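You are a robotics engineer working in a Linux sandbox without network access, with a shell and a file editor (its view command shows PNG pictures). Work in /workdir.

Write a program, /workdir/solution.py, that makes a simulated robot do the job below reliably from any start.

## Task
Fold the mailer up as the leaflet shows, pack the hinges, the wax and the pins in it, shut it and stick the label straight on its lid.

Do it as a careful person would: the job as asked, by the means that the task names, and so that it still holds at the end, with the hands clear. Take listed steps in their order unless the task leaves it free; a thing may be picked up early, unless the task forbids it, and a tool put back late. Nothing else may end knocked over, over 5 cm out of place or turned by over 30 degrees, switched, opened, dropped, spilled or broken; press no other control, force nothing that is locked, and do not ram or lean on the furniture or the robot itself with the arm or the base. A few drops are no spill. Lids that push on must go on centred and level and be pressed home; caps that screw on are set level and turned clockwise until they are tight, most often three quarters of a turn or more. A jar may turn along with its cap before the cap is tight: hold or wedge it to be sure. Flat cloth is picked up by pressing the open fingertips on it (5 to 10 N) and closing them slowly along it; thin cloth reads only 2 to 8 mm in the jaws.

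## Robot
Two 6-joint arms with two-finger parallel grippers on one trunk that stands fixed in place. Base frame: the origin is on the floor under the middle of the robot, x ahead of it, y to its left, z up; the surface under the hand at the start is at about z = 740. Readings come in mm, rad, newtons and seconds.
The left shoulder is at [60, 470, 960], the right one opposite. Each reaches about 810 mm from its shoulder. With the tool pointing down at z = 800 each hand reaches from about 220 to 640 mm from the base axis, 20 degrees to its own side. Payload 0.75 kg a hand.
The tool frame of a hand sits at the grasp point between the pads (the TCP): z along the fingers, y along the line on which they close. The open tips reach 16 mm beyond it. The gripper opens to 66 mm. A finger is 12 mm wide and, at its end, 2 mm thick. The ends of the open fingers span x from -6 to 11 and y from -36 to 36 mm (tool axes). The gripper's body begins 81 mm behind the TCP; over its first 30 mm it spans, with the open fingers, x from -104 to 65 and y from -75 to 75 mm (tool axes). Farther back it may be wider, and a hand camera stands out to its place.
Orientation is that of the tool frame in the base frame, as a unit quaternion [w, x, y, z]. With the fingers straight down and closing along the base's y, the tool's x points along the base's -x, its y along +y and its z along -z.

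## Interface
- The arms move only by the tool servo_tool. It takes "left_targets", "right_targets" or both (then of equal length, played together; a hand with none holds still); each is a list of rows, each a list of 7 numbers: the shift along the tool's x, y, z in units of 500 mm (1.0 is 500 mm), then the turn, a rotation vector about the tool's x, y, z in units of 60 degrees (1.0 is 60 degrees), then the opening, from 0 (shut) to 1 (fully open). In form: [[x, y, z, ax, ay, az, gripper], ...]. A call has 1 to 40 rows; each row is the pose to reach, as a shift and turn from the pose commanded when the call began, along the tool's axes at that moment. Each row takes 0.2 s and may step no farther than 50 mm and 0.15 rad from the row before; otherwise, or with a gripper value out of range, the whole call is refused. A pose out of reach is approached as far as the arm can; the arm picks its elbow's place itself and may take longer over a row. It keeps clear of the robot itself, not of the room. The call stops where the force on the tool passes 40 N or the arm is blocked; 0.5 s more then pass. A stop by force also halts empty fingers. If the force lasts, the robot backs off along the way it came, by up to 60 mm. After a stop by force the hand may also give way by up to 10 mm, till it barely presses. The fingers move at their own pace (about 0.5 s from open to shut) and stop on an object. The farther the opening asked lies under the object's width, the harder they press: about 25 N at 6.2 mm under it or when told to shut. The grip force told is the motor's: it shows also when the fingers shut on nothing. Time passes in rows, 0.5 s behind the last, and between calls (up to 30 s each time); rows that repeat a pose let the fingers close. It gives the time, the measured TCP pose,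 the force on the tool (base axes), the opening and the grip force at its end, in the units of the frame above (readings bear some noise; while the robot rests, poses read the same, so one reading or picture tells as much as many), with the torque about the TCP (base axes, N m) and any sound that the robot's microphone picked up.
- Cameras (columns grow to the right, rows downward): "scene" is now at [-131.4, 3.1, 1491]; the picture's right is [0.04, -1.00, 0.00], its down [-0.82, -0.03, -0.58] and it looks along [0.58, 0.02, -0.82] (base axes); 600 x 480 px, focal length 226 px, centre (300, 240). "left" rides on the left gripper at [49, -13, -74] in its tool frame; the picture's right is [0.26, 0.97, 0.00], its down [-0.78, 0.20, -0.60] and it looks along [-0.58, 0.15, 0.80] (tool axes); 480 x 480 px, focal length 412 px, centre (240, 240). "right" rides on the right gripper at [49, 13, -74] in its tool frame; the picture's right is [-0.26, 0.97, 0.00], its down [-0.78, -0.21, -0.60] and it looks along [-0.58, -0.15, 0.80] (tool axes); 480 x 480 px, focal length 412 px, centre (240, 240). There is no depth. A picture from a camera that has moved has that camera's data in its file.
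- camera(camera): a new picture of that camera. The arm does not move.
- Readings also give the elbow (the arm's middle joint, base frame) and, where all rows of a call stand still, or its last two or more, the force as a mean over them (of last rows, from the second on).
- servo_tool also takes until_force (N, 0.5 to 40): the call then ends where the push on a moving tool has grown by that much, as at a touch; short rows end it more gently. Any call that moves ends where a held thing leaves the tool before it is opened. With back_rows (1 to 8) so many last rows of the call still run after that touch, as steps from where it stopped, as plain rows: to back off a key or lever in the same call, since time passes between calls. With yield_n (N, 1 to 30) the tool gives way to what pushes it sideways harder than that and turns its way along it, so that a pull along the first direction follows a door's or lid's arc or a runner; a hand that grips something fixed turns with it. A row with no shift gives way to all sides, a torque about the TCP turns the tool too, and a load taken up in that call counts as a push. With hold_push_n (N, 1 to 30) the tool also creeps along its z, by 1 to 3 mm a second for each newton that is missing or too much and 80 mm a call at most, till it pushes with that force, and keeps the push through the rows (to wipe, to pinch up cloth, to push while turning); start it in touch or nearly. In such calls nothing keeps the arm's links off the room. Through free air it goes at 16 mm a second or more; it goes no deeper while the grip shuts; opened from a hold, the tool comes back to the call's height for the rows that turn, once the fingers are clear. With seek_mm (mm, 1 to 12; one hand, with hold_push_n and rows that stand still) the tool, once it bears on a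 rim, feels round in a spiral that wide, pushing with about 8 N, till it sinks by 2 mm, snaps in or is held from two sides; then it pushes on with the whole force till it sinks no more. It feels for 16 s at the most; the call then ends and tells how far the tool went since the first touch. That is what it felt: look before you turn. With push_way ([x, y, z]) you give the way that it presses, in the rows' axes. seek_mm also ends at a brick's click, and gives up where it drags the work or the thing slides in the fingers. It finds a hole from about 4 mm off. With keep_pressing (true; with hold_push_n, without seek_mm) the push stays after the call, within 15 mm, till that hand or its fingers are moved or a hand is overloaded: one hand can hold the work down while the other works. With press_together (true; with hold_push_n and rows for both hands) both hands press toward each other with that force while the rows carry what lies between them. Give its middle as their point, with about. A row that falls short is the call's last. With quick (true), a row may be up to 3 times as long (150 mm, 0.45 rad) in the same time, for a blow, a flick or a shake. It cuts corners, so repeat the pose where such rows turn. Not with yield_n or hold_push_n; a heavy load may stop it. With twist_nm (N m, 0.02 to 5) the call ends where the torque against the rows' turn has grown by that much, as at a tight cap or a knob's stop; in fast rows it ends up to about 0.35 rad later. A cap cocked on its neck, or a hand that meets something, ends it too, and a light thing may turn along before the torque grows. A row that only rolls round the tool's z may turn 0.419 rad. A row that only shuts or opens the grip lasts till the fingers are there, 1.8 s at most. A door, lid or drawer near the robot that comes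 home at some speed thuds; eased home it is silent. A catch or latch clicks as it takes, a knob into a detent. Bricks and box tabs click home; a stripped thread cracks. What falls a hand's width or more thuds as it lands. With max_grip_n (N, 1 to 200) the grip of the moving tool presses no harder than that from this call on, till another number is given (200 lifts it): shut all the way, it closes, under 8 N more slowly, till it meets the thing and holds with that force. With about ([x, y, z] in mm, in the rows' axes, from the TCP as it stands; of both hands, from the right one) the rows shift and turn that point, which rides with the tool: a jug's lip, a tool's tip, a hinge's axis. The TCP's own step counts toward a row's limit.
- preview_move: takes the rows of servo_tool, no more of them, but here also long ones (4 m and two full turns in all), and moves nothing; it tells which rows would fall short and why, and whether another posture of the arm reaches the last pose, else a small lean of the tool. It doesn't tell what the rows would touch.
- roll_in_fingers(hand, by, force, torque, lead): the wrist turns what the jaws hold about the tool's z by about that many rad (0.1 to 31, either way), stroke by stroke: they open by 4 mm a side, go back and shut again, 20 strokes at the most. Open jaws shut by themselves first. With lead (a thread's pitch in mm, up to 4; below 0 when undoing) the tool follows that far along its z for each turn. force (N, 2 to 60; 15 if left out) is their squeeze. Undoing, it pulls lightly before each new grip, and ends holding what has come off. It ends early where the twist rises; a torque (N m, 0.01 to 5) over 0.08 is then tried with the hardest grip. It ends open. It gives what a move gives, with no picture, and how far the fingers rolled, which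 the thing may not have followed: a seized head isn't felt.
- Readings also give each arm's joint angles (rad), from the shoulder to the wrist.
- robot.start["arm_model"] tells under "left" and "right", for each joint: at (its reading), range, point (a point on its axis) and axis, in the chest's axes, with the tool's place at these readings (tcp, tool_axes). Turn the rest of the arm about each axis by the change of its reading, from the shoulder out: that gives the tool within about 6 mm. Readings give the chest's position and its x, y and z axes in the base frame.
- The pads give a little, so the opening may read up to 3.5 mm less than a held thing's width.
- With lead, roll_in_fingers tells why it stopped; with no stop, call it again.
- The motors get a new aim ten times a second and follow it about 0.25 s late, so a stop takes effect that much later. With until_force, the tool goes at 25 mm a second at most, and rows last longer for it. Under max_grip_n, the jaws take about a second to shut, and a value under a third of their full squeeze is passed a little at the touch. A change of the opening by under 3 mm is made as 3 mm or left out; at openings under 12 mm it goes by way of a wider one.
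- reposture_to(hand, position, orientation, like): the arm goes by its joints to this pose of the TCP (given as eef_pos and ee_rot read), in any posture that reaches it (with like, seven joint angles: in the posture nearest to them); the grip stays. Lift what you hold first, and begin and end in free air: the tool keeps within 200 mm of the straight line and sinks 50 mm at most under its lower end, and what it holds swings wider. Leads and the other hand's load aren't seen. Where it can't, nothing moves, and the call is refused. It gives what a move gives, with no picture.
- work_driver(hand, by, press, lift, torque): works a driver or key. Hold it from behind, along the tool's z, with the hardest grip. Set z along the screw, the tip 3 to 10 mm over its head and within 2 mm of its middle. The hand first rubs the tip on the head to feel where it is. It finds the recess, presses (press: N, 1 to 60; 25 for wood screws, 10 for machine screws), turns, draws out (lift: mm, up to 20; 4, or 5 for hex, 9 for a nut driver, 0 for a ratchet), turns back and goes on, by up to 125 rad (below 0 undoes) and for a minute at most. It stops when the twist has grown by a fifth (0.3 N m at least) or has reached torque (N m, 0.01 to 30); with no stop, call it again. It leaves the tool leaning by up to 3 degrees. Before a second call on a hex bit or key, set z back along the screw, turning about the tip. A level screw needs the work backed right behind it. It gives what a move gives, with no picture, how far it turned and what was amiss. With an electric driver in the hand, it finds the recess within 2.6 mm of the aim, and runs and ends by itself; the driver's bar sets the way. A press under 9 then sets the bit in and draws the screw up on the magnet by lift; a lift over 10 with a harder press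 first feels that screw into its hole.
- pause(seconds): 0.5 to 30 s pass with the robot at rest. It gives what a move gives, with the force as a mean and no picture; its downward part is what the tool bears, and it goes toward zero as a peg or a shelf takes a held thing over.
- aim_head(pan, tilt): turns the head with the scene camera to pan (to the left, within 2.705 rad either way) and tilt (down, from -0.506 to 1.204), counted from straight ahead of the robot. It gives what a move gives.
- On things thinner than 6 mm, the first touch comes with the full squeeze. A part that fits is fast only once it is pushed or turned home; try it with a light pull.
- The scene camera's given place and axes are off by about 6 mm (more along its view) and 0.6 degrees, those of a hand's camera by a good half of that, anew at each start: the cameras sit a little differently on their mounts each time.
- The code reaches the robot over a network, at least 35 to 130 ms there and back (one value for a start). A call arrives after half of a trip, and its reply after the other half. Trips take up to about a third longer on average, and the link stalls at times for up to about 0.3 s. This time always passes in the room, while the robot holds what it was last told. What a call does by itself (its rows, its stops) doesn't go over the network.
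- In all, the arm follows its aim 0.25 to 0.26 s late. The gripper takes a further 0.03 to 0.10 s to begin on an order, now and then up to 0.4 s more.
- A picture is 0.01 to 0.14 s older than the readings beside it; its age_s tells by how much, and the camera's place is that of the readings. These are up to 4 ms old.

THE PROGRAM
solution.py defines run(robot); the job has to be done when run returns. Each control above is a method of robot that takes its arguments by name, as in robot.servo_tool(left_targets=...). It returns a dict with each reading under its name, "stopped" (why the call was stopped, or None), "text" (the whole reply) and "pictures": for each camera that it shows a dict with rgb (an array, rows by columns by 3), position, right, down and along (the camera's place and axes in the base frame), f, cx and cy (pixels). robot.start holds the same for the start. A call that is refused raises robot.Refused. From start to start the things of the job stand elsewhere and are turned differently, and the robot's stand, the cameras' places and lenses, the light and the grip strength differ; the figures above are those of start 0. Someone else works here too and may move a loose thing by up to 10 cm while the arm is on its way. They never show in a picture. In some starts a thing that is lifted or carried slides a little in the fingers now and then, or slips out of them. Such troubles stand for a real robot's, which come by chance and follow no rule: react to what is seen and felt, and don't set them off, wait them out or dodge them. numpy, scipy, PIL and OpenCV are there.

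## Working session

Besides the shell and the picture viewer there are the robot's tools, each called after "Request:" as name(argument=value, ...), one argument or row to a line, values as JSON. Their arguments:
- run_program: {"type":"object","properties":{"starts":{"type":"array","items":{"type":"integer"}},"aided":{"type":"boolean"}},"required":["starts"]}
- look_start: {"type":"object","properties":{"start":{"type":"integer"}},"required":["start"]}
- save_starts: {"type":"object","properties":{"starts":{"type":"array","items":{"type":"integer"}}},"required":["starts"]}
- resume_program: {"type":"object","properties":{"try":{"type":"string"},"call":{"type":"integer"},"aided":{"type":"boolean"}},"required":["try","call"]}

Start 0 reads:
t: 0.0
left_eef_pos: [365.4, 422.2, 1054.3]
left_ee_rot: [-0.006, 0.0, 1.0, 0.002]
left_force: [-0.5, 1.2, 0.2]
left_torque: [-0.04, 0.0, 0.03]
left_gripper_width: 65.9
left_gripper_force: 0.1
left_joint angles: [0.157, -0.157, 0.0, 1.766, -0.002, 1.546, 0.155]
left_elbow: [72.0, 467.8, 1266.1]
right_eef_pos: [287.7, -21.7, 1061.2]
right_ee_rot: [-0.003, -0.002, 1.0, -0.008]
right_force: [0.4, 0.7, 0.1]
right_torque: [-0.02, 0.0, 0.02]
right_gripper_width: 65.9
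right_gripper_force: 0.2
right_joint angles: [1.101, 0.604, 0.0, 0.668, 0.0, 1.887, 1.096]
right_elbow: [158.9, -274.0, 1172.9]
chest position: [-0.1, 0.0, 959.9]
chest axes: [[1.0, -0.0002, 0.0], [0.0002, 1.0, 0.0], [0.0, 0.0, 1.0]]
head pan, tilt: [0.04, 0.956]
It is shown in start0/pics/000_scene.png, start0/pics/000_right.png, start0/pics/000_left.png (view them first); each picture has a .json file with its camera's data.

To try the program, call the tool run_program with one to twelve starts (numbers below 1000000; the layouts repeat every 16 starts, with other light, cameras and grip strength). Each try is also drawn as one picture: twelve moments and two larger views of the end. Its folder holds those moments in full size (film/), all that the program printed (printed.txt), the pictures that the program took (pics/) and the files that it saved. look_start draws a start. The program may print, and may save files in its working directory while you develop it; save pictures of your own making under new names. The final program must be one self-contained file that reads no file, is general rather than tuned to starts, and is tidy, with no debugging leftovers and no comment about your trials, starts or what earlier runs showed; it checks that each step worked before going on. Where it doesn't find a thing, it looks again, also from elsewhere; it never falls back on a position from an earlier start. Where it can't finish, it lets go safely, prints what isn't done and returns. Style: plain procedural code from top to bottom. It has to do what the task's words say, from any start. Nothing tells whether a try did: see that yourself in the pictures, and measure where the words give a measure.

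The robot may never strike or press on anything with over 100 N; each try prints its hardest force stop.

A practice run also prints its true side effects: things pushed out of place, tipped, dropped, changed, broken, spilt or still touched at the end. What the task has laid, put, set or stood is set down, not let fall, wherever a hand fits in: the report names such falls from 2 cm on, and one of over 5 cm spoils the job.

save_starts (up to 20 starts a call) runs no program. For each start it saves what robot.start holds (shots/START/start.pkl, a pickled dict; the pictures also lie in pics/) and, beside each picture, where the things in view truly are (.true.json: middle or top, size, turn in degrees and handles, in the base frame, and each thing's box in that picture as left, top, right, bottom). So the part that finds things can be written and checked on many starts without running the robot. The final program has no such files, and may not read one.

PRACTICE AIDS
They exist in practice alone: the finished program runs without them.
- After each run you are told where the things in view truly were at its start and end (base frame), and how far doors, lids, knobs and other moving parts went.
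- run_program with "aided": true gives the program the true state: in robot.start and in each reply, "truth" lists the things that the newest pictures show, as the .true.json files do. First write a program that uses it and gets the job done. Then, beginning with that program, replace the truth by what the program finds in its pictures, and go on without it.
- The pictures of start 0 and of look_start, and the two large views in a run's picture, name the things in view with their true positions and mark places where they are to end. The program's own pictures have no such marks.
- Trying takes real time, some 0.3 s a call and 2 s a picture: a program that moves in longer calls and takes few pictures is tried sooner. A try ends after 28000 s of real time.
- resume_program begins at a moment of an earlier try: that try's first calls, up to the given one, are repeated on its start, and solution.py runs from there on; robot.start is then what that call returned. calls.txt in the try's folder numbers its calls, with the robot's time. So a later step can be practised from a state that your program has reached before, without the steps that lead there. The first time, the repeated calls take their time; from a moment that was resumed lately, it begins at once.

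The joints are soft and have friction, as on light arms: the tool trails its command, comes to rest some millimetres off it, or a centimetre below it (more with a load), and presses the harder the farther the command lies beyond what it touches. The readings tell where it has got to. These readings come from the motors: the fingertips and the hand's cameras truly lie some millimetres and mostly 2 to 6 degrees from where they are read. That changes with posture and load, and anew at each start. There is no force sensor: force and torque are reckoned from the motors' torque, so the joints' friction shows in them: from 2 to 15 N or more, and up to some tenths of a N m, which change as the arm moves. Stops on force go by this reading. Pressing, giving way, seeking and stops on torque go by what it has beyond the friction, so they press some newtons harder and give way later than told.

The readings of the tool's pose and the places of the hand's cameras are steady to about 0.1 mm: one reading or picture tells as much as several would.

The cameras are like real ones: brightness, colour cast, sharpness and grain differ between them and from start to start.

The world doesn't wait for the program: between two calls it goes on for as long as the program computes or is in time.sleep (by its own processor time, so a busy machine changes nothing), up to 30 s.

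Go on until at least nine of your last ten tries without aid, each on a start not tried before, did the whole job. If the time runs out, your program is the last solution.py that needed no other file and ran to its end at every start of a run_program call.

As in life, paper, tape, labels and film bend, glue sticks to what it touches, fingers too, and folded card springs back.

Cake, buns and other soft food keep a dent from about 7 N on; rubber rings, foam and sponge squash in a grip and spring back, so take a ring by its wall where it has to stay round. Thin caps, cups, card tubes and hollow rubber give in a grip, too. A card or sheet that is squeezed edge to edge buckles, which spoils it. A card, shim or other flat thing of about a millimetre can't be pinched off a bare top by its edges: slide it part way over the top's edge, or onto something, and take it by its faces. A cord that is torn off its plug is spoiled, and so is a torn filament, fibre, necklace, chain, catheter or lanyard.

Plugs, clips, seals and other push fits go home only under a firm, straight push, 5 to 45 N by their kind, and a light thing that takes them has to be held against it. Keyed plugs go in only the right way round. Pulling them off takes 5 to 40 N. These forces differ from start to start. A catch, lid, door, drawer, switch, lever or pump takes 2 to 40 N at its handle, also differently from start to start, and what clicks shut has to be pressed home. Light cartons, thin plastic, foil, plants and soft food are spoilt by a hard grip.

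```bash
cd /workdir; ls -laR . | head -50; cat start0/pics/*.json; nproc; free -g; python3 -c "import cv2, scipy, numpy; print(cv2.__version__, scipy.__version__, numpy.__version__)"
```

```text
.:
total 16
drwxr-xr-x  4 agent agent 4096 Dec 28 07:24 .
drwxr-xr-x 22 root  root  4096 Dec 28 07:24 ..
drwxr-xr-x  2 agent agent 4096 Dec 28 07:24 pics
drwxr-xr-x  3 agent agent 4096 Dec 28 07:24 start0

./pics:
total 8
drwxr-xr-x 2 agent agent 4096 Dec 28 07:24 .
drwxr-xr-x 4 agent agent 4096 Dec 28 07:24 ..

./start0:
total 12
drwxr-xr-x 3 agent agent 4096 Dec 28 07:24 .
drwxr-xr-x 4 agent agent 4096 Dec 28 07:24 ..
drwxr-xr-x 2 agent agent 4096 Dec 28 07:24 pics

./start0/pics:
total 1104
drwxr-xr-x 2 agent agent   4096 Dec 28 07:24 .
drwxr-xr-x 3 agent agent   4096 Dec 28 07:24 ..
-rw-r--r-- 1 agent agent    196 Jan  1  1970 000_left.json
-rw-r--r-- 1 agent agent 344772 Jan  1  1970 000_left.png
-rw-r--r-- 1 agent agent    197 Jan  1  1970 000_right.json
-rw-r--r-- 1 agent agent 350582 Jan  1  1970 000_right.png
-rw-r--r-- 1 agent agent    194 Jan  1  1970 000_scene.json
-rw-r--r-- 1 agent agent 407707 Jan  1  1970 000_scene.png
{"position": [317.3, 408.4, 1128.4], "right": [-0.2562, 0.9666, 0.0074], "down": [0.7839, 0.2033, 0.5868], "along": [0.5656, 0.1562, -0.8097], "f": 412.4, "cx": 240.0, "cy": 240.0, "age_s": 0.105}{"position": [239.6, -7.2, 1135.0], "right": [0.2506, 0.9679, -0.0166], "down": [0.7815, -0.1921, 0.5935], "along": [0.5713, -0.1617, -0.8047], "f": 412.4, "cx": 240.0, "cy": 240.0, "age_s": 0.097}{"position": [-131.4, 3.1, 1491.0], "right": [0.0407, -0.9992, 0.0], "down": [-0.8167, -0.0333, -0.576], "along": [0.5756, 0.0235, -0.8174], "f": 226.5, "cx": 300.0, "cy": 240.0, "age_s": 0.117}2
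               total        used        free      shared  buff/cache   available
Mem:               3           0           3           0           0           3
Swap:              0           0           0
4.12.0 1.16.1 2.3.5
```

View /workdir/start0/pics/000_scene.png

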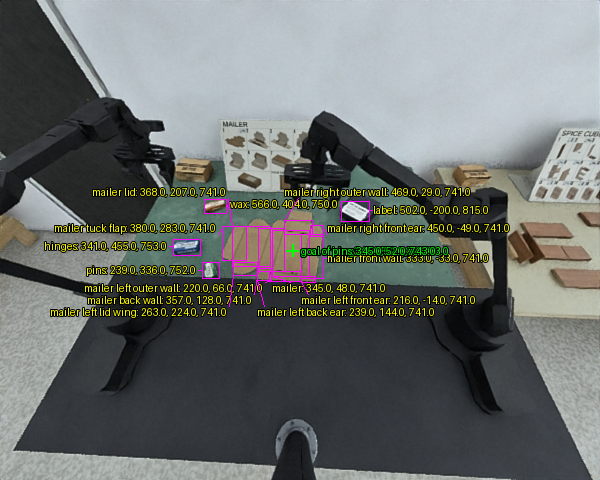

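View /workdir/start0/pics/000_right.png

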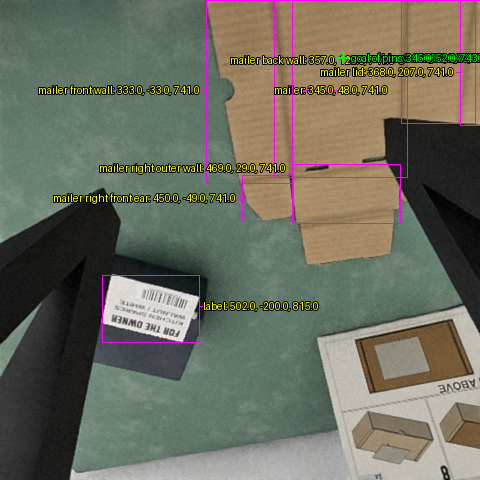

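View /workdir/start0/pics/000_left.png

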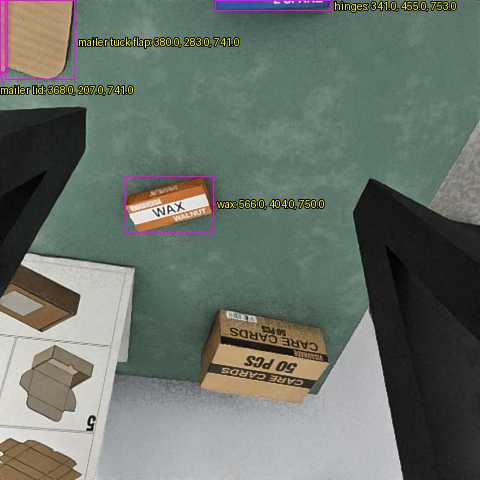

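Request:
save_starts(
  starts=[0,1,2,3,4,5,6,7,8,9,10,11,12,13,14,15],
)

```text
shots/0: start.pkl, pics/000_scene.true.json, pics/000_right.true.json, pics/000_left.true.json
shots/1: start.pkl, pics/000_scene.true.json, pics/000_right.true.json, pics/000_left.true.json
shots/2: start.pkl, pics/000_scene.true.json, pics/000_right.true.json, pics/000_left.true.json
shots/3: start.pkl, pics/000_scene.true.json, pics/000_right.true.json, pics/000_left.true.json
shots/4: start.pkl, pics/000_scene.true.json, pics/000_right.true.json, pics/000_left.true.json
shots/5: start.pkl, pics/000_scene.true.json, pics/000_right.true.json, pics/000_left.true.json
shots/6: start.pkl, pics/000_scene.true.json, pics/000_right.true.json, pics/000_left.true.json
shots/7: start.pkl, pics/000_scene.true.json, pics/000_right.true.json, pics/000_left.true.json
shots/8: start.pkl, pics/000_scene.true.json, pics/000_right.true.json, pics/000_left.true.json
shots/9: start.pkl, pics/000_scene.true.json, pics/000_right.true.json, pics/000_left.true.json
shots/10: start.pkl, pics/000_scene.true.json, pics/000_right.true.json, pics/000_left.true.json
shots/11: start.pkl, pics/000_scene.true.json, pics/000_right.true.json, pics/000_left.true.json
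shots/12: start.pkl, pics/000_scene.true.json, pics/000_right.true.json, pics/000_left.true.json
shots/13: start.pkl, pics/000_scene.true.json, pics/000_right.true.json, pics/000_left.true.json
shots/14: start.pkl, pics/000_scene.true.json, pics/000_right.true.json, pics/000_left.true.json
shots/15: start.pkl, pics/000_scene.true.json, pics/000_right.true.json, pics/000_left.true.json
```

```bash
cd /workdir; ls -R shots/0; cat shots/0/pics/000_scene.true.json; echo; python3 -c "
import pickle
s=pickle.load(open('shots/0/start.pkl','rb'))
for k,v in s.items():
    if k=='pictures':
        for c,p in v.items():
            print(c,{a:(b if a!='rgb' else b.shape) for a,b in p.items()})
    else: print(k,repr(v))
"
```

```text
shots/0:
pics
start.pkl

shots/0/pics:
000_left.json
000_left.png
000_left.true.json
000_right.json
000_right.png
000_right.true.json
000_scene.json
000_scene.png
000_scene.true.json
{"time_s": 0.0, "things": [{"name": "mailer", "centre": [345.0, 48.0, 741.0], "size": [196.0, 108.0, 3.0], "yaw": -8.0, "tilt": 0, "foot_top_z": [740.0, 743.0], "box": [272, 230, 309, 276]}, {"name": "hinges", "centre": [341.0, 455.0, 753.0], "size": [88.0, 44.0, 26.0], "yaw": 104.0, "tilt": 0, "foot_top_z": [740.0, 766.0], "box": [173, 239, 200, 255]}, {"name": "mailer inside", "top": [345.0, 52.0, 743.0], "size": [152.0, 81.0], "yaw": -8.0}, {"name": "wax", "centre": [566.0, 404.0, 750.0], "size": [85.0, 36.0, 20.0], "yaw": 119.0, "tilt": 0, "foot_top_z": [740.0, 760.0], "box": [204, 199, 226, 213]}, {"name": "pins", "centre": [239.0, 336.0, 752.0], "size": [60.0, 40.0, 24.0], "yaw": 27.0, "tilt": 0, "foot_top_z": [740.0, 764.0], "box": [202, 262, 219, 278]}, {"name": "label", "centre": [502.0, -200.0, 815.0], "size": [90.0, 70.0, 0.0], "yaw": -127.0, "tilt": 0, "foot_top_z":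 [815.0, 816.0], "box": [341, 201, 369, 221]}, {"name": "mailer front wall", "centre": [333.0, -33.0, 741.0], "moves": "turns", "axis": [-0.99, 0.15, 0.0], "pivot": [337.0, -6.0, 741.0], "now": 0.0, "shut_open": [90.0, 0.0], "box": [301, 234, 323, 278]}, {"name": "mailer left front ear", "centre": [216.0, -14.0, 741.0], "handles": [[198.0, -8.0, 741.0]], "moves": "turns", "axis": [0.15, 0.99, 0.0], "pivot": [239.0, -20.0, 741.0], "now": -0.0, "shut_open": [90.0, 0.0], "box": [301, 276, 315, 282]}, {"name": "mailer left outer wall", "centre": [220.0, 66.0, 741.0], "moves": "turns", "axis": [0.15, 0.99, 0.0], "pivot": [247.0, 62.0, 741.0], "now": -0.0, "shut_open": [90.0, 0.0], "box": [269, 271, 301, 281]}, {"name": "mailer tuck flap", "centre": [380.0, 283.0, 741.0], "handles": [[382.0, 299.0, 741.0]], "moves": "turns", "axis": [0.99, -0.15, 0.0], "pivot": [376.0, 259.0, 741.0], "now": -0.0, "shut_open": [90.0, 0.0], "box": [222, 226, 246, 260]}, {"name": "mailer right front ear", "centre": [450.0, -49.0, 741.0], "handles": [[469.0, -48.0, 741.0]], "moves": "turns", "axis": [-0.15, -0.99, 0.0], "pivot": [426.0, -48.0, 741.0], "now": -0.0, "shut_open": [90.0, 0.0], "box": [310, 225, 323, 236]}, {"name": "mailer back wall", "centre": [357.0, 128.0, 741.0], "moves": "turns", "axis": [0.99, -0.15, 0.0], "pivot": [353.0, 101.0, 741.0], "now": -0.0, "shut_open": [90.0, 0.0], "box": [258, 228, 284, 271]}, {"name": "mailer left back ear", "centre": [239.0, 144.0, 741.0], "handles": [[220.0, 143.0, 741.0]], "moves": "turns", "axis": [0.15, 0.99, 0.0], "pivot": [263.0, 143.0, 741.0], "now": 0.0, "shut_open": [90.0, 0.0], "box": [257, 268, 271, 280]}, {"name": "mailer right outer wall", "centre": [469.0, 29.0, 741.0], "moves": "turns", "axis": [-0.15, -0.99, 0.0], "pivot": [442.0, 33.0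, 741.0], "now": -0.0, "shut_open": [90.0, 0.0], "box": [284, 220, 312, 234]}, {"name": "mailer lid", "centre": [368.0, 207.0, 741.0], "moves": "turns", "axis": [0.99, -0.15, 0.0], "pivot": [361.0, 155.0, 741.0], "now": -0.0, "shut_open": [90.0, 0.0], "box": [232, 226, 270, 266]}, {"name": "mailer left lid wing", "centre": [263.0, 224.0, 741.0], "handles": [[246.0, 238.0, 741.0]], "moves": "turns", "axis": [0.15, 0.99, 0.0], "pivot": [282.0, 218.0, 741.0], "now": 0.0, "shut_open": [90.0, 0.0], "box": [233, 262, 257, 275]}]}
stopped None
text 't: 0.0\nleft_eef_pos: [365.4, 422.2, 1054.3]\nleft_ee_rot: [-0.006, 0.0, 1.0, 0.002]\nleft_force: [-0.5, 1.2, 0.2]\nleft_torque: [-0.04, 0.0, 0.03]\nleft_gripper_width: 65.9\nleft_gripper_force: 0.1\nleft_joint angles: [0.157, -0.157, 0.0, 1.766, -0.002, 1.546, 0.155]\nleft_elbow: [72.0, 467.8, 1266.1]\nright_eef_pos: [287.7, -21.7, 1061.2]\nright_ee_rot: [-0.003, -0.002, 1.0, -0.008]\nright_force: [0.4, 0.7, 0.1]\nright_torque: [-0.02, 0.0, 0.02]\nright_gripper_width: 65.9\nright_gripper_force: 0.2\nright_joint angles: [1.101, 0.604, 0.0, 0.668, 0.0, 1.887, 1.096]\nright_elbow: [158.9, -274.0, 1172.9]\nchest position: [-0.1, 0.0, 959.9]\nchest axes: [[1.0, -0.0002, 0.0], [0.0002, 1.0, 0.0], [0.0, 0.0, 1.0]]\nhead pan, tilt: [0.04, 0.956]'
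t 0.0
left_eef_pos [365.4, 422.2, 1054.3]
left_ee_rot [-0.006, 0.0, 1.0, 0.002]
left_force [-0.5, 1.2, 0.2]
left_torque [-0.04, 0.0, 0.03]
left_gripper_width 65.9
left_gripper_force 0.1
left_joint angles [0.157, -0.157, 0.0, 1.766, -0.002, 1.546, 0.155]
left_elbow [72.0, 467.8, 1266.1]
right_eef_pos [287.7, -21.7, 1061.2]
right_ee_rot [-0.003, -0.002, 1.0, -0.008]
right_force [0.4, 0.7, 0.1]
right_torque [-0.02, 0.0, 0.02]
right_gripper_width 65.9
right_gripper_force 0.2
right_joint angles [1.101, 0.604, 0.0, 0.668, 0.0, 1.887, 1.096]
right_elbow [158.9, -274.0, 1172.9]
chest position [-0.1, 0.0, 959.9]
chest axes [[1.0, -0.0002, 0.0], [0.0002, 1.0, 0.0], [0.0, 0.0, 1.0]]
head pan, tilt [0.04, 0.956]
scene {'position': array([-131.4,    3.1, 1491. ]), 'right': array([ 0.0407, -0.9992,  0.    ]), 'down': array([-0.8167, -0.0333, -0.576 ]), 'along': array([ 0.5756,  0.0235, -0.8174]), 'f': 226.5, 'cx': 300.0, 'cy': 240.0, 'age_s': 0.117, 'rgb': (480, 600, 3)}
right {'position': array([ 239.6,   -7.2, 1135. ]), 'right': array([ 0.2506,  0.9679, -0.0166]), 'down': array([ 0.7815, -0.1921,  0.5935]), 'along': array([ 0.5713, -0.1617, -0.8047]), 'f': 412.4, 'cx': 240.0, 'cy': 240.0, 'age_s': 0.097, 'rgb': (480, 480, 3)}
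left {'position': array([ 317.3,  408.4, 1128.4]), 'right': array([-0.2562,  0.9666,  0.0074]), 'down': array([0.7839, 0.2033, 0.5868]), 'along': array([ 0.5656,  0.1562, -0.8097]), 'f': 412.4, 'cx': 240.0, 'cy': 240.0, 'age_s': 0.105, 'rgb': (480, 480, 3)}
arm_model {'left': {'at': [0.15621, -0.15673, 0.0, 1.7661, -0.00175, 1.54636, 0.15499], 'range': [[-3.05433, 3.05433], [-1.81514, 1.22173], [0.0, 0.0], [0.03491, 3.10669], [-3.05433, 3.05433], [-1.8326, 2.19911], [-3.05433, 3.05433]], 'point': [[60.0, 470.0, -48.0], [60.0, 470.0, 0.0], [60.0, 470.0, 0.0], [71.8, 468.1, 305.6], [269.3, 437.0, 297.9], [368.0, 421.5, 294.1], [366.5, 421.9, 189.3]], 'axis': [[0.0, 0.0, -1.0], [0.1556, 0.9878, 0.0], [0.0, 0.0, 0.0], [0.1556, 0.9878, 0.0], [-0.9871, 0.1555, 0.0385], [0.1557, 0.9878, 0.0017], [0.0137, -0.0038, 0.9999]], 'slides': [False, False, False, False, False, False, False], 'tcp': [365.3, 422.3, 94.3], 'tool_axes': [[-0.9999, 0.0004, 0.0129], [0.0005, 1.0, 0.0038], [-0.0129, 0.0038, -0.9999]]}, 'right': {'at': [1.10113, 0.60476, 0.0, 0.66846, 0.00035, 1.88583, 1.09572], 'range': [[-3.05433, 3.05433], [-1.81514, 1.22173], [0.0, 0.0], [0.03491, 3.10669], [-3.05433, 3.05433], [-1.8326, 2.19911], [-3.05433, 3.05433]], 'point': [[60.0, -470.0, -48.1], [60.0, -470.0, 0.0], [60.0, -470.0, 0.0], [159.4, -274.2, 213.0], [245.9, -103.7, 271.6], [289.2, -18.5, 300.9], [288.3, -20.1, 196.2]], 'axis': [[0.0, 0.0, 1.0], [-0.8917, 0.4526, 0.0], [0.0, 0.0, 0.0], [-0.8917, 0.4526, 0.0], [0.4327, 0.8525, 0.2933], [-0.8918, 0.4525, 0.0003], [-0.0082, -0.0154, -0.9998]], 'slides': [False, False, False, False, False, False, False], 'tcp': [287.6, -21.6, 101.2], 'tool_axes': [[-1.0, -0.0047, 0.0074], [-0.0048, 0.9999, -0.0154], [-0.0074, -0.0154, -0.9999]]}}
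```

```bash
cd /workdir; python3 -c "
import json,glob,pickle
for s in range(16):
    seen={}
    for c in ['scene','left','right']:
        for t in json.load(open(f'shots/{s}/pics/000_{c}.true.json'))['things']:
            seen[t['name']]=t
    st=pickle.load(open(f'shots/{s}/start.pkl','rb'))
    print('---',s, st['left_eef_pos'],st['right_eef_pos'],st['head pan, tilt'],st['chest position'],st['pictures']['scene']['f'],st['pictures']['left']['f'])
    for n,t in seen.items():
        if 'moves' not in t: print('  ',n,t.get('centre',t.get('top')),t['size'],t['yaw'],t.get('tilt'))
    print('   lid',seen['mailer lid']['centre'])
"
python3 -c "
from PIL import Image
ims=[Image.open(f'/workdir/shots/{s}/pics/000_scene.png').crop((100,90,500,330)) for s in range(16)]
W=Image.new('RGB',(1600,960))
for i,im in enumerate(ims): W.paste(im,((i%4)*400,(i//4)*240))
W.save('/workdir/all_scene.png')
"
```

```text
--- 0 [365.4, 422.2, 1054.3] [287.7, -21.7, 1061.2] [0.04, 0.956] [-0.1, 0.0, 959.9] 226.5 412.4
   mailer [345.0, 48.0, 741.0] [196.0, 108.0, 3.0] -8.0 0
   hinges [341.0, 455.0, 753.0] [88.0, 44.0, 26.0] 104.0 0
   mailer inside [345.0, 52.0, 743.0] [152.0, 81.0] -8.0 None
   wax [566.0, 404.0, 750.0] [85.0, 36.0, 20.0] 119.0 0
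   pins [239.0, 336.0, 752.0] [60.0, 40.0, 24.0] 27.0 0
   label [502.0, -200.0, 815.0] [90.0, 70.0, 0.0] -127.0 0
   lid [368.0, 207.0, 741.0]
--- 1 [356.4, 454.5, 982.6] [283.0, 51.7, 946.8] [0.176, 0.852] [-0.0, -0.2, 960.0] 286.2 412.4
   mailer [317.0, 170.0, 741.0] [196.0, 108.0, 3.0] -66.0 0
   hinges [385.0, 534.0, 753.0] [88.0, 44.0, 26.0] 21.0 0
   mailer inside [321.0, 172.0, 743.0] [152.0, 81.0] -66.0 None
   wax [565.0, 501.0, 750.0] [85.0, 36.0, 20.0] 4.0 0
   pins [365.0, 408.0, 752.0] [60.0, 40.0, 24.0] 164.0 0
   label [471.0, -257.0, 815.0] [90.0, 70.0, 0.0] -88.0 0Traceback (most recent call last):
  File "<string>", line 12, in <module>
    print('   lid',seen['mailer lid']['centre'])
                   ~~~~^^^^^^^^^^^^^^
KeyError: 'mailer lid'
```

View /workdir/all_scene.png

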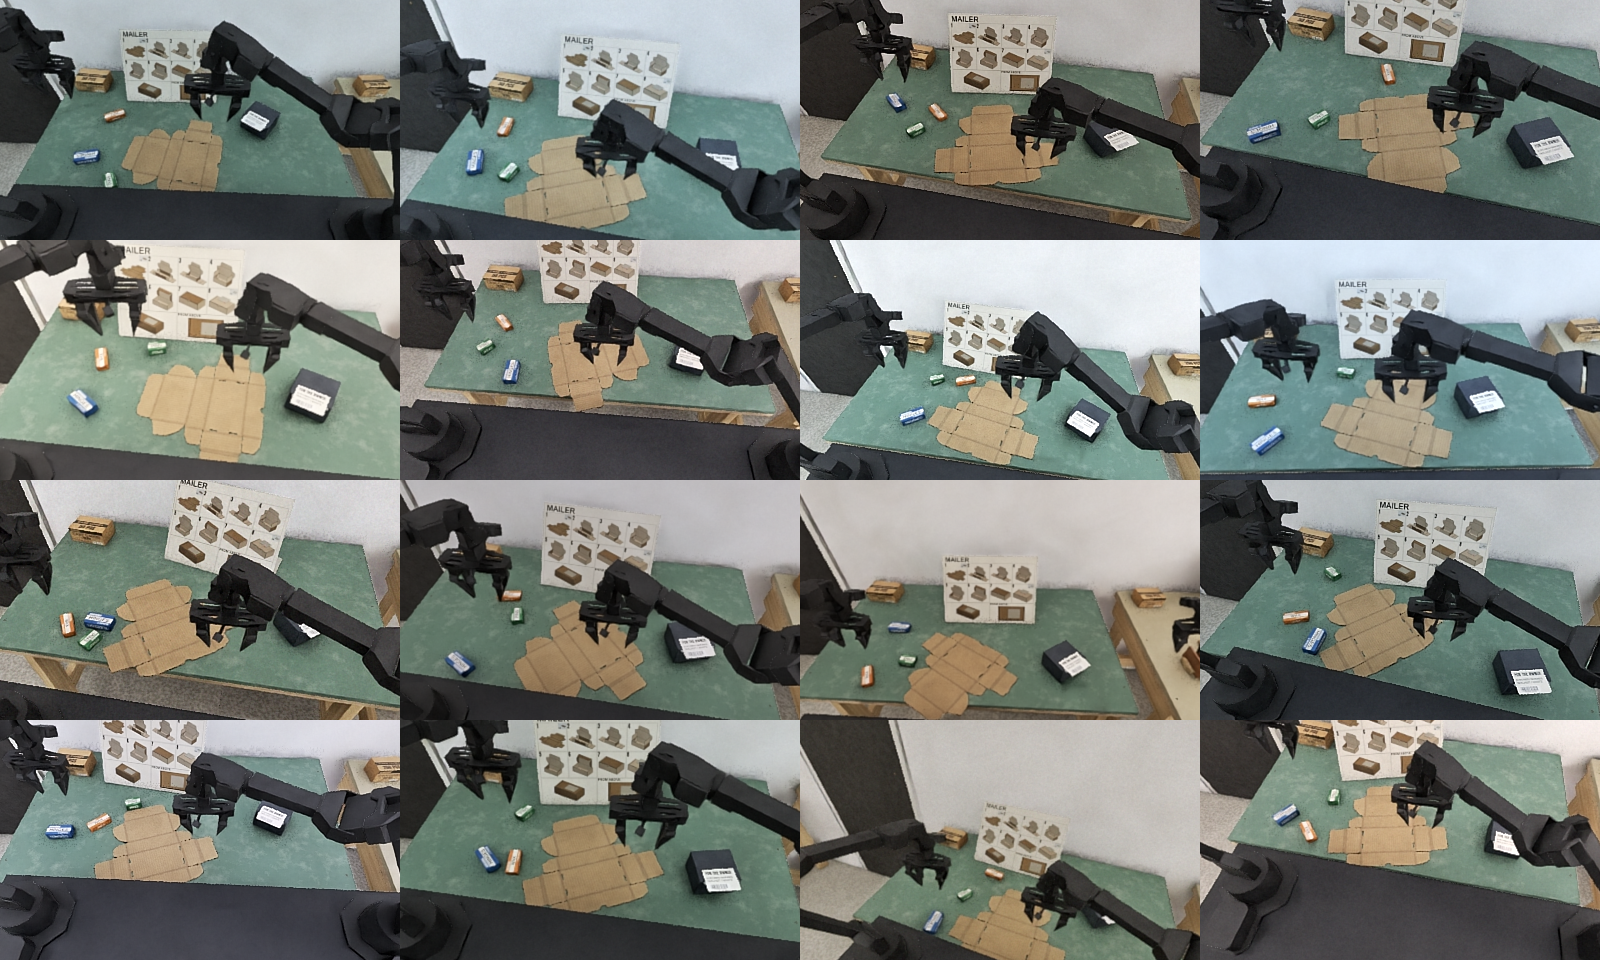

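```bash
cd /workdir; python3 -c "
import json,glob,pickle,numpy as np
for s in range(16):
    seen={}
    for c in ['scene','left','right']:
        for t in json.load(open(f'shots/{s}/pics/000_{c}.true.json'))['things']:
            seen[t['name']]=t
    st=pickle.load(open(f'shots/{s}/start.pkl','rb'))
    print('---',s, st['left_eef_pos'],st['right_eef_pos'],st['head pan, tilt'],st['pictures']['scene']['position'],st['pictures']['scene']['f'],st['pictures']['left']['f'])
    print('  ',' | '.join(f\"{n} {t.get('centre',t.get('top'))} {t['yaw']}\" for n,t in seen.items() if 'moves' not in t and n!='mailer inside'))
    m=seen['mailer']; i=seen.get('mailer inside')
    if i: print('   size',m['size'],i['size'],'lid dir',np.degrees(np.arctan2(i['top'][1]-m['centre'][1],i['top'][0]-m['centre'][0])).round(), [n[7:] for n in seen if n.startswith('mailer ')])
"

```

```text
--- 0 [365.4, 422.2, 1054.3] [287.7, -21.7, 1061.2] [0.04, 0.956] [-131.4    3.1 1491. ] 226.5 412.4
   mailer [345.0, 48.0, 741.0] -8.0 | hinges [341.0, 455.0, 753.0] 104.0 | wax [566.0, 404.0, 750.0] 119.0 | pins [239.0, 336.0, 752.0] 27.0 | label [502.0, -200.0, 815.0] -127.0
   size [196.0, 108.0, 3.0] [152.0, 81.0] lid dir 90.0 ['inside', 'front wall', 'left front ear', 'left outer wall', 'tuck flap', 'right front ear', 'back wall', 'left back ear', 'right outer wall', 'lid', 'left lid wing']
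--- 1 [356.4, 454.5, 982.6] [283.0, 51.7, 946.8] [0.176, 0.852] [-126.4   14.3 1499.3] 286.2 412.4
   mailer [317.0, 170.0, 741.0] -66.0 | hinges [385.0, 534.0, 753.0] 21.0 | wax [565.0, 501.0, 750.0] 4.0 | pins [365.0, 408.0, 752.0] 164.0 | label [471.0, -257.0, 815.0] -88.0
   size [196.0, 108.0, 3.0] [152.0, 81.0] lid dir 27.0 ['inside', 'right front ear', 'front wall', 'right outer wall', 'right wall top', 'right inner wall', 'right back ear', 'back wall', 'left lid wing', 'left back ear', 'left inner wall']
--- 2 [405.7, 419.8, 1039.2] [287.4, -9.5, 948.0] [0.182, 0.93] [-130.9   14.  1493.1] 261.5 412.4
   mailer [393.0, 126.0, 741.0] -75.0 | hinges [579.0, 580.0, 753.0] -132.0 | wax [558.0, 397.0, 750.0] 50.0 | pins [452.0, 448.0, 752.0] 141.0 | label [493.0, -284.0, 815.0] -55.0
   size [196.0, 108.0, 3.0] [152.0, 81.0] lid dir 14.0 ['inside', 'right front ear', 'front wall', 'right outer wall', 'right wall top', 'right inner wall', 'right back ear', 'left front ear', 'back wall', 'left inner wall', 'left wall top']
--- 3 [359.0, 456.8, 1048.8] [287.2, -18.8, 948.1] [0.248, 0.984] [-135.4   18.1 1489. ] 297.1 412.4
   mailer [448.0, 137.0, 741.0] 110.0 | hinges [301.0, 553.0, 753.0] 128.0 | wax [636.0, 245.0, 750.0] -154.0 | pins [385.0, 406.0, 752.0] -34.0 | label [379.0, -279.0, 815.0] -61.0
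   size [196.0, 108.0, 3.0] [152.0, 81.0] lid dir -166.0 ['inside', 'left lid wing', 'tuck flap', 'lid', 'left back ear', 'back wall', 'right lid wing', 'left outer wall', 'left wall top', 'left inner wall', 'right back ear']
--- 4 [341.4, 241.3, 1071.1] [349.3, -40.4, 972.4] [0.11, 0.915] [-129.1    8.5 1494.4] 307.5 412.4
   mailer [399.0, -9.0, 741.0] -4.0 | hinges [354.0, 420.0, 753.0] -125.0 | wax [537.0, 420.0, 750.0] 21.0 | pins [606.0, 245.0, 752.0] -73.0 | label [392.0, -232.0, 815.0] -113.0 | label feeder [436.0, -251.0, 777.0] -113.0
   size [196.0, 108.0, 3.0] [152.0, 81.0] lid dir 76.0 ['inside', 'front wall', 'left front ear', 'left outer wall', 'left wall top', 'back wall', 'left back ear', 'left inner wall', 'right front ear', 'right outer wall']
--- 5 [378.6, 461.4, 993.7] [284.9, 41.6, 947.2] [0.087, 1.026] [-136.2    6.2 1486. ] 244.0 412.4
   mailer [440.0, 143.0, 741.0] -162.0 | hinges [358.0, 380.0, 753.0] 4.0 | wax [607.0, 484.0, 750.0] -135.0 | pins [469.0, 517.0, 752.0] -40.0 | label [424.0, -258.0, 815.0] -106.0
   size [196.0, 108.0, 3.0] [152.0, 81.0] lid dir -76.0 ['inside', 'right inner wall', 'right wall top', 'right back ear', 'right outer wall', 'right lid wing', 'right front ear', 'back wall', 'lid', 'front wall', 'tuck flap']
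--- 6 [386.3, 433.9, 1018.4] [288.9, 6.5, 1048.2] [0.154, 0.833] [-125.    12.7 1500.9] 229.4 412.4
   mailer [355.0, 154.0, 741.0] -102.0 | hinges [371.0, 436.0, 753.0] -55.0 | wax [602.0, 279.0, 750.0] -65.0 | pins [589.0, 410.0, 752.0] -58.0 | label [395.0, -213.0, 815.0] -122.0
   size [196.0, 108.0, 3.0] [152.0, 81.0] lid dir -14.0 ['inside', 'left inner wall', 'left wall top', 'right wall top', 'right inner wall', 'right outer wall', 'right front ear', 'left outer wall', 'left front ear', 'right back ear', 'left back ear']
--- 7 [379.6, 262.1, 978.0] [284.8, -41.2, 1012.3] [-0.026, 0.86] [-125.6   -2.1 1498.7] 268.2 412.4
   mailer [365.0, 29.0, 741.0] -107.0 | hinges [320.0, 397.0, 753.0] -41.0 | wax [482.0, 465.0, 750.0] -83.0 | pins [619.0, 186.0, 752.0] 80.0 | label [417.0, -301.0, 815.0] -75.0
   size [196.0, 108.0, 3.0] [152.0, 81.0] lid dir -14.0 ['inside', 'left inner wall', 'left wall top', 'left front ear', 'left outer wall', 'right front ear', 'right outer wall', 'front wall', 'right wall top', 'left back ear', 'right inner wall']
--- 8 [324.2, 487.3, 1022.9] [285.9, 28.9, 967.4] [0.175, 0.869] [-127.2   14.2 1497.9] 312.0 412.4
   mailer [457.0, 205.0, 741.0] -54.0 | hinges [466.0, 449.0, 753.0] -93.0 | wax [438.0, 547.0, 750.0] -149.0 | pins [391.0, 452.0, 752.0] 157.0 | label [513.0, -208.0, 815.0] -53.0
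   size [196.0, 108.0, 3.0] [152.0, 81.0] lid dir 34.0 ['inside', 'front wall', 'right front ear', 'left inner wall', 'left front ear', 'left wall top', 'left outer wall', 'left back ear', 'right outer wall', 'right wall top', 'left lid wing']
--- 9 [318.8, 349.2, 1032.2] [284.6, 43.8, 947.3] [0.161, 0.894] [-128.5   12.8 1496. ] 278.5 412.4
   mailer [417.0, 105.0, 741.0] 42.0 | hinges [267.0, 508.0, 753.0] 62.0 | wax [584.0, 463.0, 750.0] -83.0 | pins [488.0, 398.0, 752.0] 18.0 | label [400.0, -210.0, 815.0] -74.0
   size [196.0, 108.0, 3.0] [152.0, 81.0] lid dir 124.0 ['inside', 'left outer wall', 'left wall top', 'left back ear', 'left inner wall', 'left front ear', 'left lid wing', 'back wall', 'front wall', 'lid', 'right lid wing']
--- 10 [337.8, 468.4, 973.9] [407.0, -565.6, 935.4] [0.056, 0.764] [-120.6    4.9 1506.7] 238.0 412.4
   mailer [470.0, 170.0, 741.0] 58.0 | hinges [634.0, 501.0, 753.0] -91.0 | wax [370.0, 531.0, 750.0] 25.0 | pins [450.0, 401.0, 752.0] 86.0 | label [419.0, -238.0, 815.0] -55.0 | cubby divider [480.0, -751.0, 778.0] 0.0 | divider block [480.0, -730.0, 751.0] -90.0
   size [196.0, 108.0, 3.0] [152.0, 81.0] lid dir 153.0 ['inside', 'right lid wing', 'tuck flap', 'right back ear', 'lid', 'back wall', 'right inner wall', 'right outer wall']
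--- 11 [342.0, 466.0, 1025.3] [285.7, 34.2, 947.0] [0.255, 0.908] [-130.9   19.9 1494.8] 273.8 412.4
   mailer [383.0, 215.0, 741.0] -45.0 | hinges [301.0, 428.0, 753.0] 180.0 | wax [381.0, 538.0, 750.0] -65.0 | pins [626.0, 502.0, 752.0] -120.0 | label [287.0, -235.0, 815.0] -72.0 | label feeder [332.0, -220.0, 777.0] -72.0
   size [196.0, 108.0, 3.0] [152.0, 81.0] lid dir 45.0 ['inside', 'front wall', 'right front ear', 'right outer wall', 'left front ear', 'right wall top', 'left lid wing', 'left back ear', 'right inner wall', 'left inner wall']
--- 12 [380.0, 450.2, 987.5] [286.8, 13.9, 947.3] [0.061, 1.054] [-138.1    4.2 1484. ] 244.4 412.4
   mailer [303.0, 180.0, 741.0] -70.0 | hinges [406.0, 556.0, 753.0] -86.0 | wax [459.0, 424.0, 750.0] -47.0 | pins [563.0, 310.0, 752.0] -68.0 | label [464.0, -220.0, 815.0] -118.0
   size [196.0, 108.0, 3.0] [152.0, 81.0] lid dir 14.0 ['inside', 'right front ear', 'right wall top', 'right outer wall', 'right inner wall', 'front wall', 'right back ear', 'left lid wing', 'left back ear', 'back wall', 'left inner wall']
--- 13 [348.8, 336.4, 1036.1] [287.4, -13.7, 1006.6] [0.148, 0.976] [-133.3   11.1 1489.7] 289.9 412.4
   mailer [341.0, 107.0, 741.0] -65.0 | hinges [354.0, 450.0, 753.0] 46.0 | wax [355.0, 365.0, 750.0] 8.0 | pins [569.0, 394.0, 752.0] -27.0 | label [341.0, -252.0, 815.0] -78.0
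   size [196.0, 108.0, 3.0] [152.0, 81.0] lid dir 27.0 ['inside', 'right front ear', 'front wall', 'right outer wall', 'right wall top', 'right inner wall', 'left back ear', 'left inner wall', 'left wall top', 'left lid wing', 'left outer wall']
--- 14 [268.2, 409.3, 987.5] [284.9, 37.0, 946.7] [0.356, 0.75] [-125.4   30.4 1507.8] 224.9 412.4
   mailer [289.0, 159.0, 741.0] -90.0 | hinges [263.0, 447.0, 753.0] -173.0 | wax [607.0, 330.0, 750.0] 83.0 | pins [437.0, 402.0, 752.0] -27.0 | label [507.0, -191.0, 815.0] -53.0
   size [196.0, 108.0, 3.0] [152.0, 81.0] lid dir 0.0 ['inside', 'right outer wall', 'right wall top', 'right inner wall', 'right front ear', 'right back ear', 'front wall', 'back wall', 'left inner wall', 'right lid wing', 'left wall top']
--- 15 [364.8, 440.6, 1051.8] [283.8, 51.0, 947.3] [0.201, 1.105] [-142.9   13.1 1480.6] 242.7 412.4
   mailer [346.0, 159.0, 741.0] -76.0 | hinges [369.0, 561.0, 753.0] 147.0 | wax [316.0, 451.0, 750.0] 42.0 | pins [492.0, 412.0, 752.0] -170.0 | label [362.0, -245.0, 815.0] -95.0
   size [196.0, 108.0, 3.0] [152.0, 81.0] lid dir 0.0 ['inside', 'right front ear', 'right outer wall', 'front wall', 'right wall top', 'right inner wall', 'right back ear', 'back wall', 'left front ear', 'left outer wall', 'right lid wing']
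```

Request:
look_start(
  start=4,
)

```text
t: 0.0
left_eef_pos: [341.4, 241.3, 1071.1]
left_ee_rot: [-0.004, 0.002, 1.0, 0.005]
left_force: [-0.3, 0.2, -0.3]
left_torque: [-0.03, -0.04, -0.06]
left_gripper_width: 66.0
left_gripper_force: 0.1
left_joint angles: [0.684, 0.021, 0.0, 1.51, -0.002, 1.625, 0.681]
left_elbow: [111.2, 429.0, 1259.0]
right_eef_pos: [349.3, -40.4, 972.4]
right_ee_rot: [-0.006, -0.003, 1.0, -0.007]
right_force: [0.1, -0.3, 0.9]
right_torque: [0.0, 0.0, -0.01]
right_gripper_width: 66.0
right_gripper_force: 0.0
right_joint angles: [0.977, 0.614, 0.0, 0.953, 0.003, 1.593, 0.97]
right_elbow: [184.3, -286.1, 1170.9]
chest position: [-0.0, 0.1, 960.1]
chest axes: [[1.0, 0.0, 0.0], [0.0, 1.0, 0.0], [0.0, 0.0, 1.0]]
head pan, tilt: [0.11, 0.915]
pictures: runs/002_start4/pics/000_scene.png, runs/002_start4/pics/000_right.png, runs/002_start4/pics/000_left.png
```

```bash
cd /workdir; mkdir -p dev; cat > dev/base0.py <<'EOF'
import numpy as np, cv2, pickle, json
from scipy.spatial.transform import Rotation as Rot

def q2R(q):
    return Rot.from_quat([q[1], q[2], q[3], q[0]]).as_matrix()
def R2q(R):
    q = Rot.from_matrix(R).as_quat()
    return [float(q[3]), float(q[0]), float(q[1]), float(q[2])]
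def unit(v):
    v = np.asarray(v, float); return v / np.linalg.norm(v)
def rot(axis, deg):
    return Rot.from_rotvec(unit(axis) * np.radians(deg)).as_matrix()
DOWN = np.diag([-1.0, 1.0, -1.0])
S = {}
def init(robot):
    S['robot'] = robot
    S['last'] = robot.start
    for h in ('left', 'right'):
        S[h] = [np.array(robot.start[h + '_eef_pos'], float), q2R(robot.start[h + '_ee_rot']), 1.0]
def rows_to(h, way, step=40, astep=0.13):
    p0, R0, g0 = S[h]
    rows = []; p, R, g = p0, R0, g0
    for w in way:
        p1 = np.array(w[0], float) if w[0] is not None else p
        R1 = w[1] if w[1] is not None else R
        g1 = w[2] if len(w) > 2 and w[2] is not None else g
        rv = Rot.from_matrix(R.T @ R1).as_rotvec()
        n = int(max(1, np.ceil(np.linalg.norm(p1 - p) / step), np.ceil(np.linalg.norm(rv) / astep)))
        for i in range(1, n + 1):
            rows.append((p + (p1 - p) * i / n, R @ Rot.from_rotvec(rv * i / n).as_matrix(), g1))
        p, R, g = p1, R1, g1
    return rows
def play(rows, **kw):
    n = max(len(r) for r in rows.values())
    for h in rows: rows[h] = rows[h] + [rows[h][-1]] * (n - len(rows[h]))
    for a in range(0, n, 40):
        args = {}
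        for h in rows:
            p0, R0, _ = S[h]
            args[h + '_targets'] = [[*map(float, R0.T @ (p - p0) / 500), *map(float, Rot.from_matrix(R0.T @ R).as_rotvec() / np.radians(60)), float(g)] for p, R, g in rows[h][a:a + 40]]
        r = S['robot'].servo_tool(**args, **kw)
        S['last'] = r
        for h in rows: S[h] = list(rows[h][a:a + 40][-1])
        if r['stopped']:
            print('STOP', r['stopped'])
            break
    return r
def move(h, *way, step=40, **kw):
    return play({h: rows_to(h, way, step)}, **kw)
def err(h):
    r = S['last']; p, R, g = S[h]
    return np.round(np.array(r[h + '_eef_pos']) - p, 1), np.round(np.degrees(Rot.from_matrix(q2R(r[h + '_ee_rot']) @ R.T).as_rotvec()), 1)
EOF
cat > dev/t1.py <<'EOF'

def run(robot):
    init(robot)
    r = move('right', ([300, -300, 1000], DOWN))
    print(r['text']); print(r.keys(), list(r['pictures'].keys()))
    print(err('right'))
    move('left', ([330, 420, 1000], DOWN))
    robot.aim_head(pan=0.1, tilt=0.85)
    robot.camera(camera='scene')
    for y in (300, 220, 130, 40):
        for z, x, tilt in ((980, 590, -25), (880, 560, -25)):
            R = rot([0,0,1], -10) @ rot([0, 1, 0], tilt) @ DOWN
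            r = move('left', ([x, y, z], R))
            print(err('left'))
            r = robot.camera(camera='left')
    print(r['text'])
    move('left', ([400, 200, 1000], DOWN))
    for x, y in ((250, 0), (250, 120), (150, 60), (330, 60)):
        move('left', ([x, y+30, 950], DOWN))
        print(err('left'))
        r = robot.camera(camera='left')
    move('right', ([350, -230, 900], DOWN))
    r = robot.camera(camera='right')
    move('right', ([330, -230, 830], rot([0,1,0], -30) @ DOWN))
    r = robot.camera(camera='right')
EOF
cat dev/base0.py dev/t1.py > solution.py
```

```text
(no output)
```

Request:
run_program(
  starts=[0],
  aided=true,
)

```text
start 0: the program ran to its end; ended at 29 s after 33 calls; force stops 0; side effects: none; picture: runs/003_start0/film.png
truly, at the start (base frame, mm): mailer middle [345.0, 48.0, 741.0], turned -8.0 degrees; hinges middle [341.0, 455.0, 753.0], turned 104.0 degrees; mailer inside top [345.0, 52.0, 743.0], turned -8.0 degrees; wax middle [566.0, 404.0, 750.0], turned 119.0 degrees; pins middle [239.0, 336.0, 752.0], turned 27.0 degrees; label middle [502.0, -200.0, 815.0], turned -127.0 degrees; mailer front wall middle [333.0, -33.0, 741.0], turned to 0.0 degrees (shut 90.0, open 0.0); mailer left front ear middle [216.0, -14.0, 741.0], turned to -0.0 degrees (shut 90.0, open 0.0); mailer left outer wall middle [220.0, 66.0, 741.0], turned to -0.0 degrees (shut 90.0, open 0.0); mailer tuck flap middle [380.0, 283.0, 741.0], turned to -0.0 degrees (shut 90.0, open 0.0); mailer right front ear middle [450.0, -49.0, 741.0], turned to -0.0 degrees (shut 90.0, open 0.0); mailer back wall middle [357.0, 128.0, 741.0], turned to -0.0 degrees (shut 90.0, open 0.0); mailer left back ear middle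 [239.0, 144.0, 741.0], turned to 0.0 degrees (shut 90.0, open 0.0); mailer right outer wall middle [469.0, 29.0, 741.0], turned to -0.0 degrees (shut 90.0, open 0.0); mailer lid middle [368.0, 207.0, 741.0], turned to -0.0 degrees (shut 90.0, open 0.0); mailer left lid wing middle [263.0, 224.0, 741.0], turned to 0.0 degrees (shut 90.0, open 0.0)
truly, at the end (base frame, mm): mailer middle [345.0, 48.0, 741.0], turned -8.0 degrees; hinges middle [341.0, 455.0, 753.0], turned 104.0 degrees; mailer inside top [345.0, 52.0, 743.0], turned -8.0 degrees; wax middle [566.0, 404.0, 750.0], turned 119.0 degrees; pins middle [239.0, 336.0, 752.0], turned 27.0 degrees; label middle [502.0, -200.0, 815.0], turned -127.0 degrees; mailer back wall middle [357.0, 128.0, 741.0], turned to -0.0 degrees (shut 90.0, open 0.0); mailer left back ear middle [239.0, 144.0, 741.0], turned to 0.0 degrees (shut 90.0, open 0.0); mailer lid middle [368.0, 207.0, 741.0], turned to -0.0 degrees (shut 90.0, open 0.0); mailer left outer wall middle [220.0, 66.0, 741.0], turned to -0.0 degrees (shut 90.0, open 0.0); mailer left lid wing middle [263.0, 224.0, 741.0], turned to 0.0 degrees (shut 90.0, open 0.0); label feeder middle [540.0, -229.0, 777.0], turned -127.0 degrees; mailer front wall middle [333.0, -33.0, 741.0], turned to 0.0 degrees (shut 90.0, open 0.0); mailer right back ear middle [474.0, 109.0, 741.0], turned to 0.0 degrees (shut 90.0, open 0.0); mailer right front ear middle [450.0, -49.0, 741.0], turned to -0.0 degrees (shut 90.0, open 0.0); mailer left front ear middle [216.0, -14.0, 741.0], turned to -0.0 degrees (shut 90.0, open 0.0)
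truly, parts that move: mailer front wall turns from 90 (shut) to 0 (open) degrees: 0 at the start, 0 to 0 on the way, 0 at the end; mailer left front ear turns from 90 (shut) to 0 (open) degrees: -0 at the start, -0 to -0 on the way, -0 at the end; mailer left outer wall turns from 90 (shut) to 0 (open) degrees: -0 at the start, -0 to -0 on the way, -0 at the end; mailer tuck flap turns from 90 (shut) to 0 (open) degrees: -0 at the start, -0 to -0 on the way, -0 at the end; mailer right front ear turns from 90 (shut) to 0 (open) degrees: -0 at the start, -0 to -0 on the way, -0 at the end; mailer back wall turns from 90 (shut) to 0 (open) degrees: -0 at the start, -0 to -0 on the way, -0 at the end; mailer left back ear turns from 90 (shut) to 0 (open) degrees: 0 at the start, 0 to 0 on the way, 0 at the end; mailer right outer wall turns from 90 (shut) to 0 (open) degrees: -0 at the start, -0 to -0 on the way, -0 at the end
t: 2.2
left_eef_pos: [365.4, 422.5, 1054.4]
left_ee_rot: [-0.006, 0.0, 1.0, 0.003]
left_force: [0.1, 0.1, 0.1]
left_torque: [-0.02, 0.01, 0.01]
left_gripper_width: 65.9
left_gripper_force: 0.1
left_joint angles: [0.157, -0.157, 0.0, 1.766, -0.003, 1.546, 0.155]
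left_elbow: [72.0, 467.8, 1266.1]
right_eef_pos: [300.9, -297.7, 997.6]
right_ee_rot: [-0.005, 0.001, 1.0, 0.002]
right_force: [3.3, 1.1, 1.0]
right_torque: [-0.11, 0.04, 0.01]
right_gripper_width: 65.9
right_gripper_force: 0.0
right_joint angles: [0.614, -0.178, 0.0, 1.979, 0.009, 1.349, 0.613]
right_elbow: [64.0, -467.0, 1266.0]
right joints allow a turn about the tool's z of: [2.443, -3.665]
chest position: [-0.1, 0.0, 959.9]
chest axes: [[1.0, 0.0, 0.0], [0.0, 1.0, 0.0], [0.0, 0.0, 1.0]]
head pan, tilt: [0.04, 0.956]
dict_keys(['stopped', 'text', 't', 'left_eef_pos', 'left_ee_rot', 'left_force', 'left_torque', 'left_gripper_width', 'left_gripper_force', 'left_joint angles', 'left_elbow', 'right_eef_pos', 'right_ee_rot', 'right_force', 'right_torque', 'right_gripper_width', 'right_gripper_force', 'right_joint angles', 'right_elbow', "right joints allow a turn about the tool's z of", 'chest position', 'chest axes', 'head pan, tilt', 'truth', 'pictures']) []
(array([ 0.9,  2.3, -2.4]), array([ 0.2,  0.6, -0.1]))
(array([-2.7,  2.6, -2.2]), array([0.2, 1. , 0.3]))
(array([ 3.1, -1.8,  4.9]), array([-0. ,  0.1,  0.1]))
(array([-0.3,  0.1, -2.8]), array([ 0.2,  0.5, -0.3]))
(array([3.8, 0.3, 5. ]), array([0.1, 0.1, 0.3]))
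(array([ 0.6, -0.8, -2.5]), array([ 0.5,  0.4, -0. ]))
(array([ -0.9,   1.8, -15.6]), array([1.2, 1.5, 0. ]))
(array([-10.9,  31.6, -37.2]), array([0.6, 0.4, 0.1]))
(array([-12.4,  37.3, -54. ]), array([1.6, 1.7, 0.1]))
taken
(array([-14.9,  36.6, -34.7]), array([ 1. , -0.2, -0.2]))
(array([-11.,  32., -37.]), array([ 1.1, -0. ,  0.2]))
(array([-10.5,  35.3, -36.6]), array([ 0.6, -0.5, -0.1]))
(array([-12.1,  36.1, -34.9]), array([ 0.6, -0.2,  0.2]))
```

```bash
cd /workdir/runs/003_start0; ls . pics film; cat calls.txt | cut -c1-250
```

```text
.:
calls.txt
film
film.png
pics
printed.txt
solution.py

film:
00_0s.png
01_5s.png
02_5s.png
03_10s.png
04_10s.png
05_15s.png
06_15s.png
07_21s.png
08_21s.png
09_27s.png
10_27s.png
11_29s.png

pics:
000_left.json
000_left.png
000_right.json
000_right.png
000_scene.json
000_scene.png
004_scene.json
004_scene.png
006_left.json
006_left.png
008_left.json
008_left.png
011_left.json
011_left.png
013_left.json
013_left.png
015_left.json
015_left.png
017_left.json
017_left.png
020_left.json
020_left.png
022_left.json
022_left.png
026_left.json
026_left.png
028_left.json
028_left.png
030_left.json
030_left.png
032_left.json
032_left.png
035_right.json
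035_right.png
037_right.json
037_right.png
1 2.2 s servo_tool
2 3.2 s servo_tool
3 4.4 s aim_head
4 4.5 s camera
5 6.7 s servo_tool
6 6.8 s camera
7 8.1 s servo_tool
8 8.2 s camera
9 9.6 s servo_tool
10 9.7 s camera
11 11.0 s servo_tool
12 11.1 s camera
13 12.5 s servo_tool
14 12.6 s camera
15 13.8 s servo_tool
16 13.9 s camera
17 15.3 s servo_tool
18 15.4 s camera
19 16.8 s servo_tool
20 17.0 s camera
21 19.1 s servo_tool
22 20.9 s servo_tool
23 21.0 s camera
24 22.2 s servo_tool
25 22.4 s camera
26 23.6 s servo_tool
27 23.7 s camera
28 25.3 s servo_tool
29 25.4 s camera
30 26.9 s servo_tool
31 27.0 s camera
32 29.0 s servo_tool
33 29.1 s camera
```

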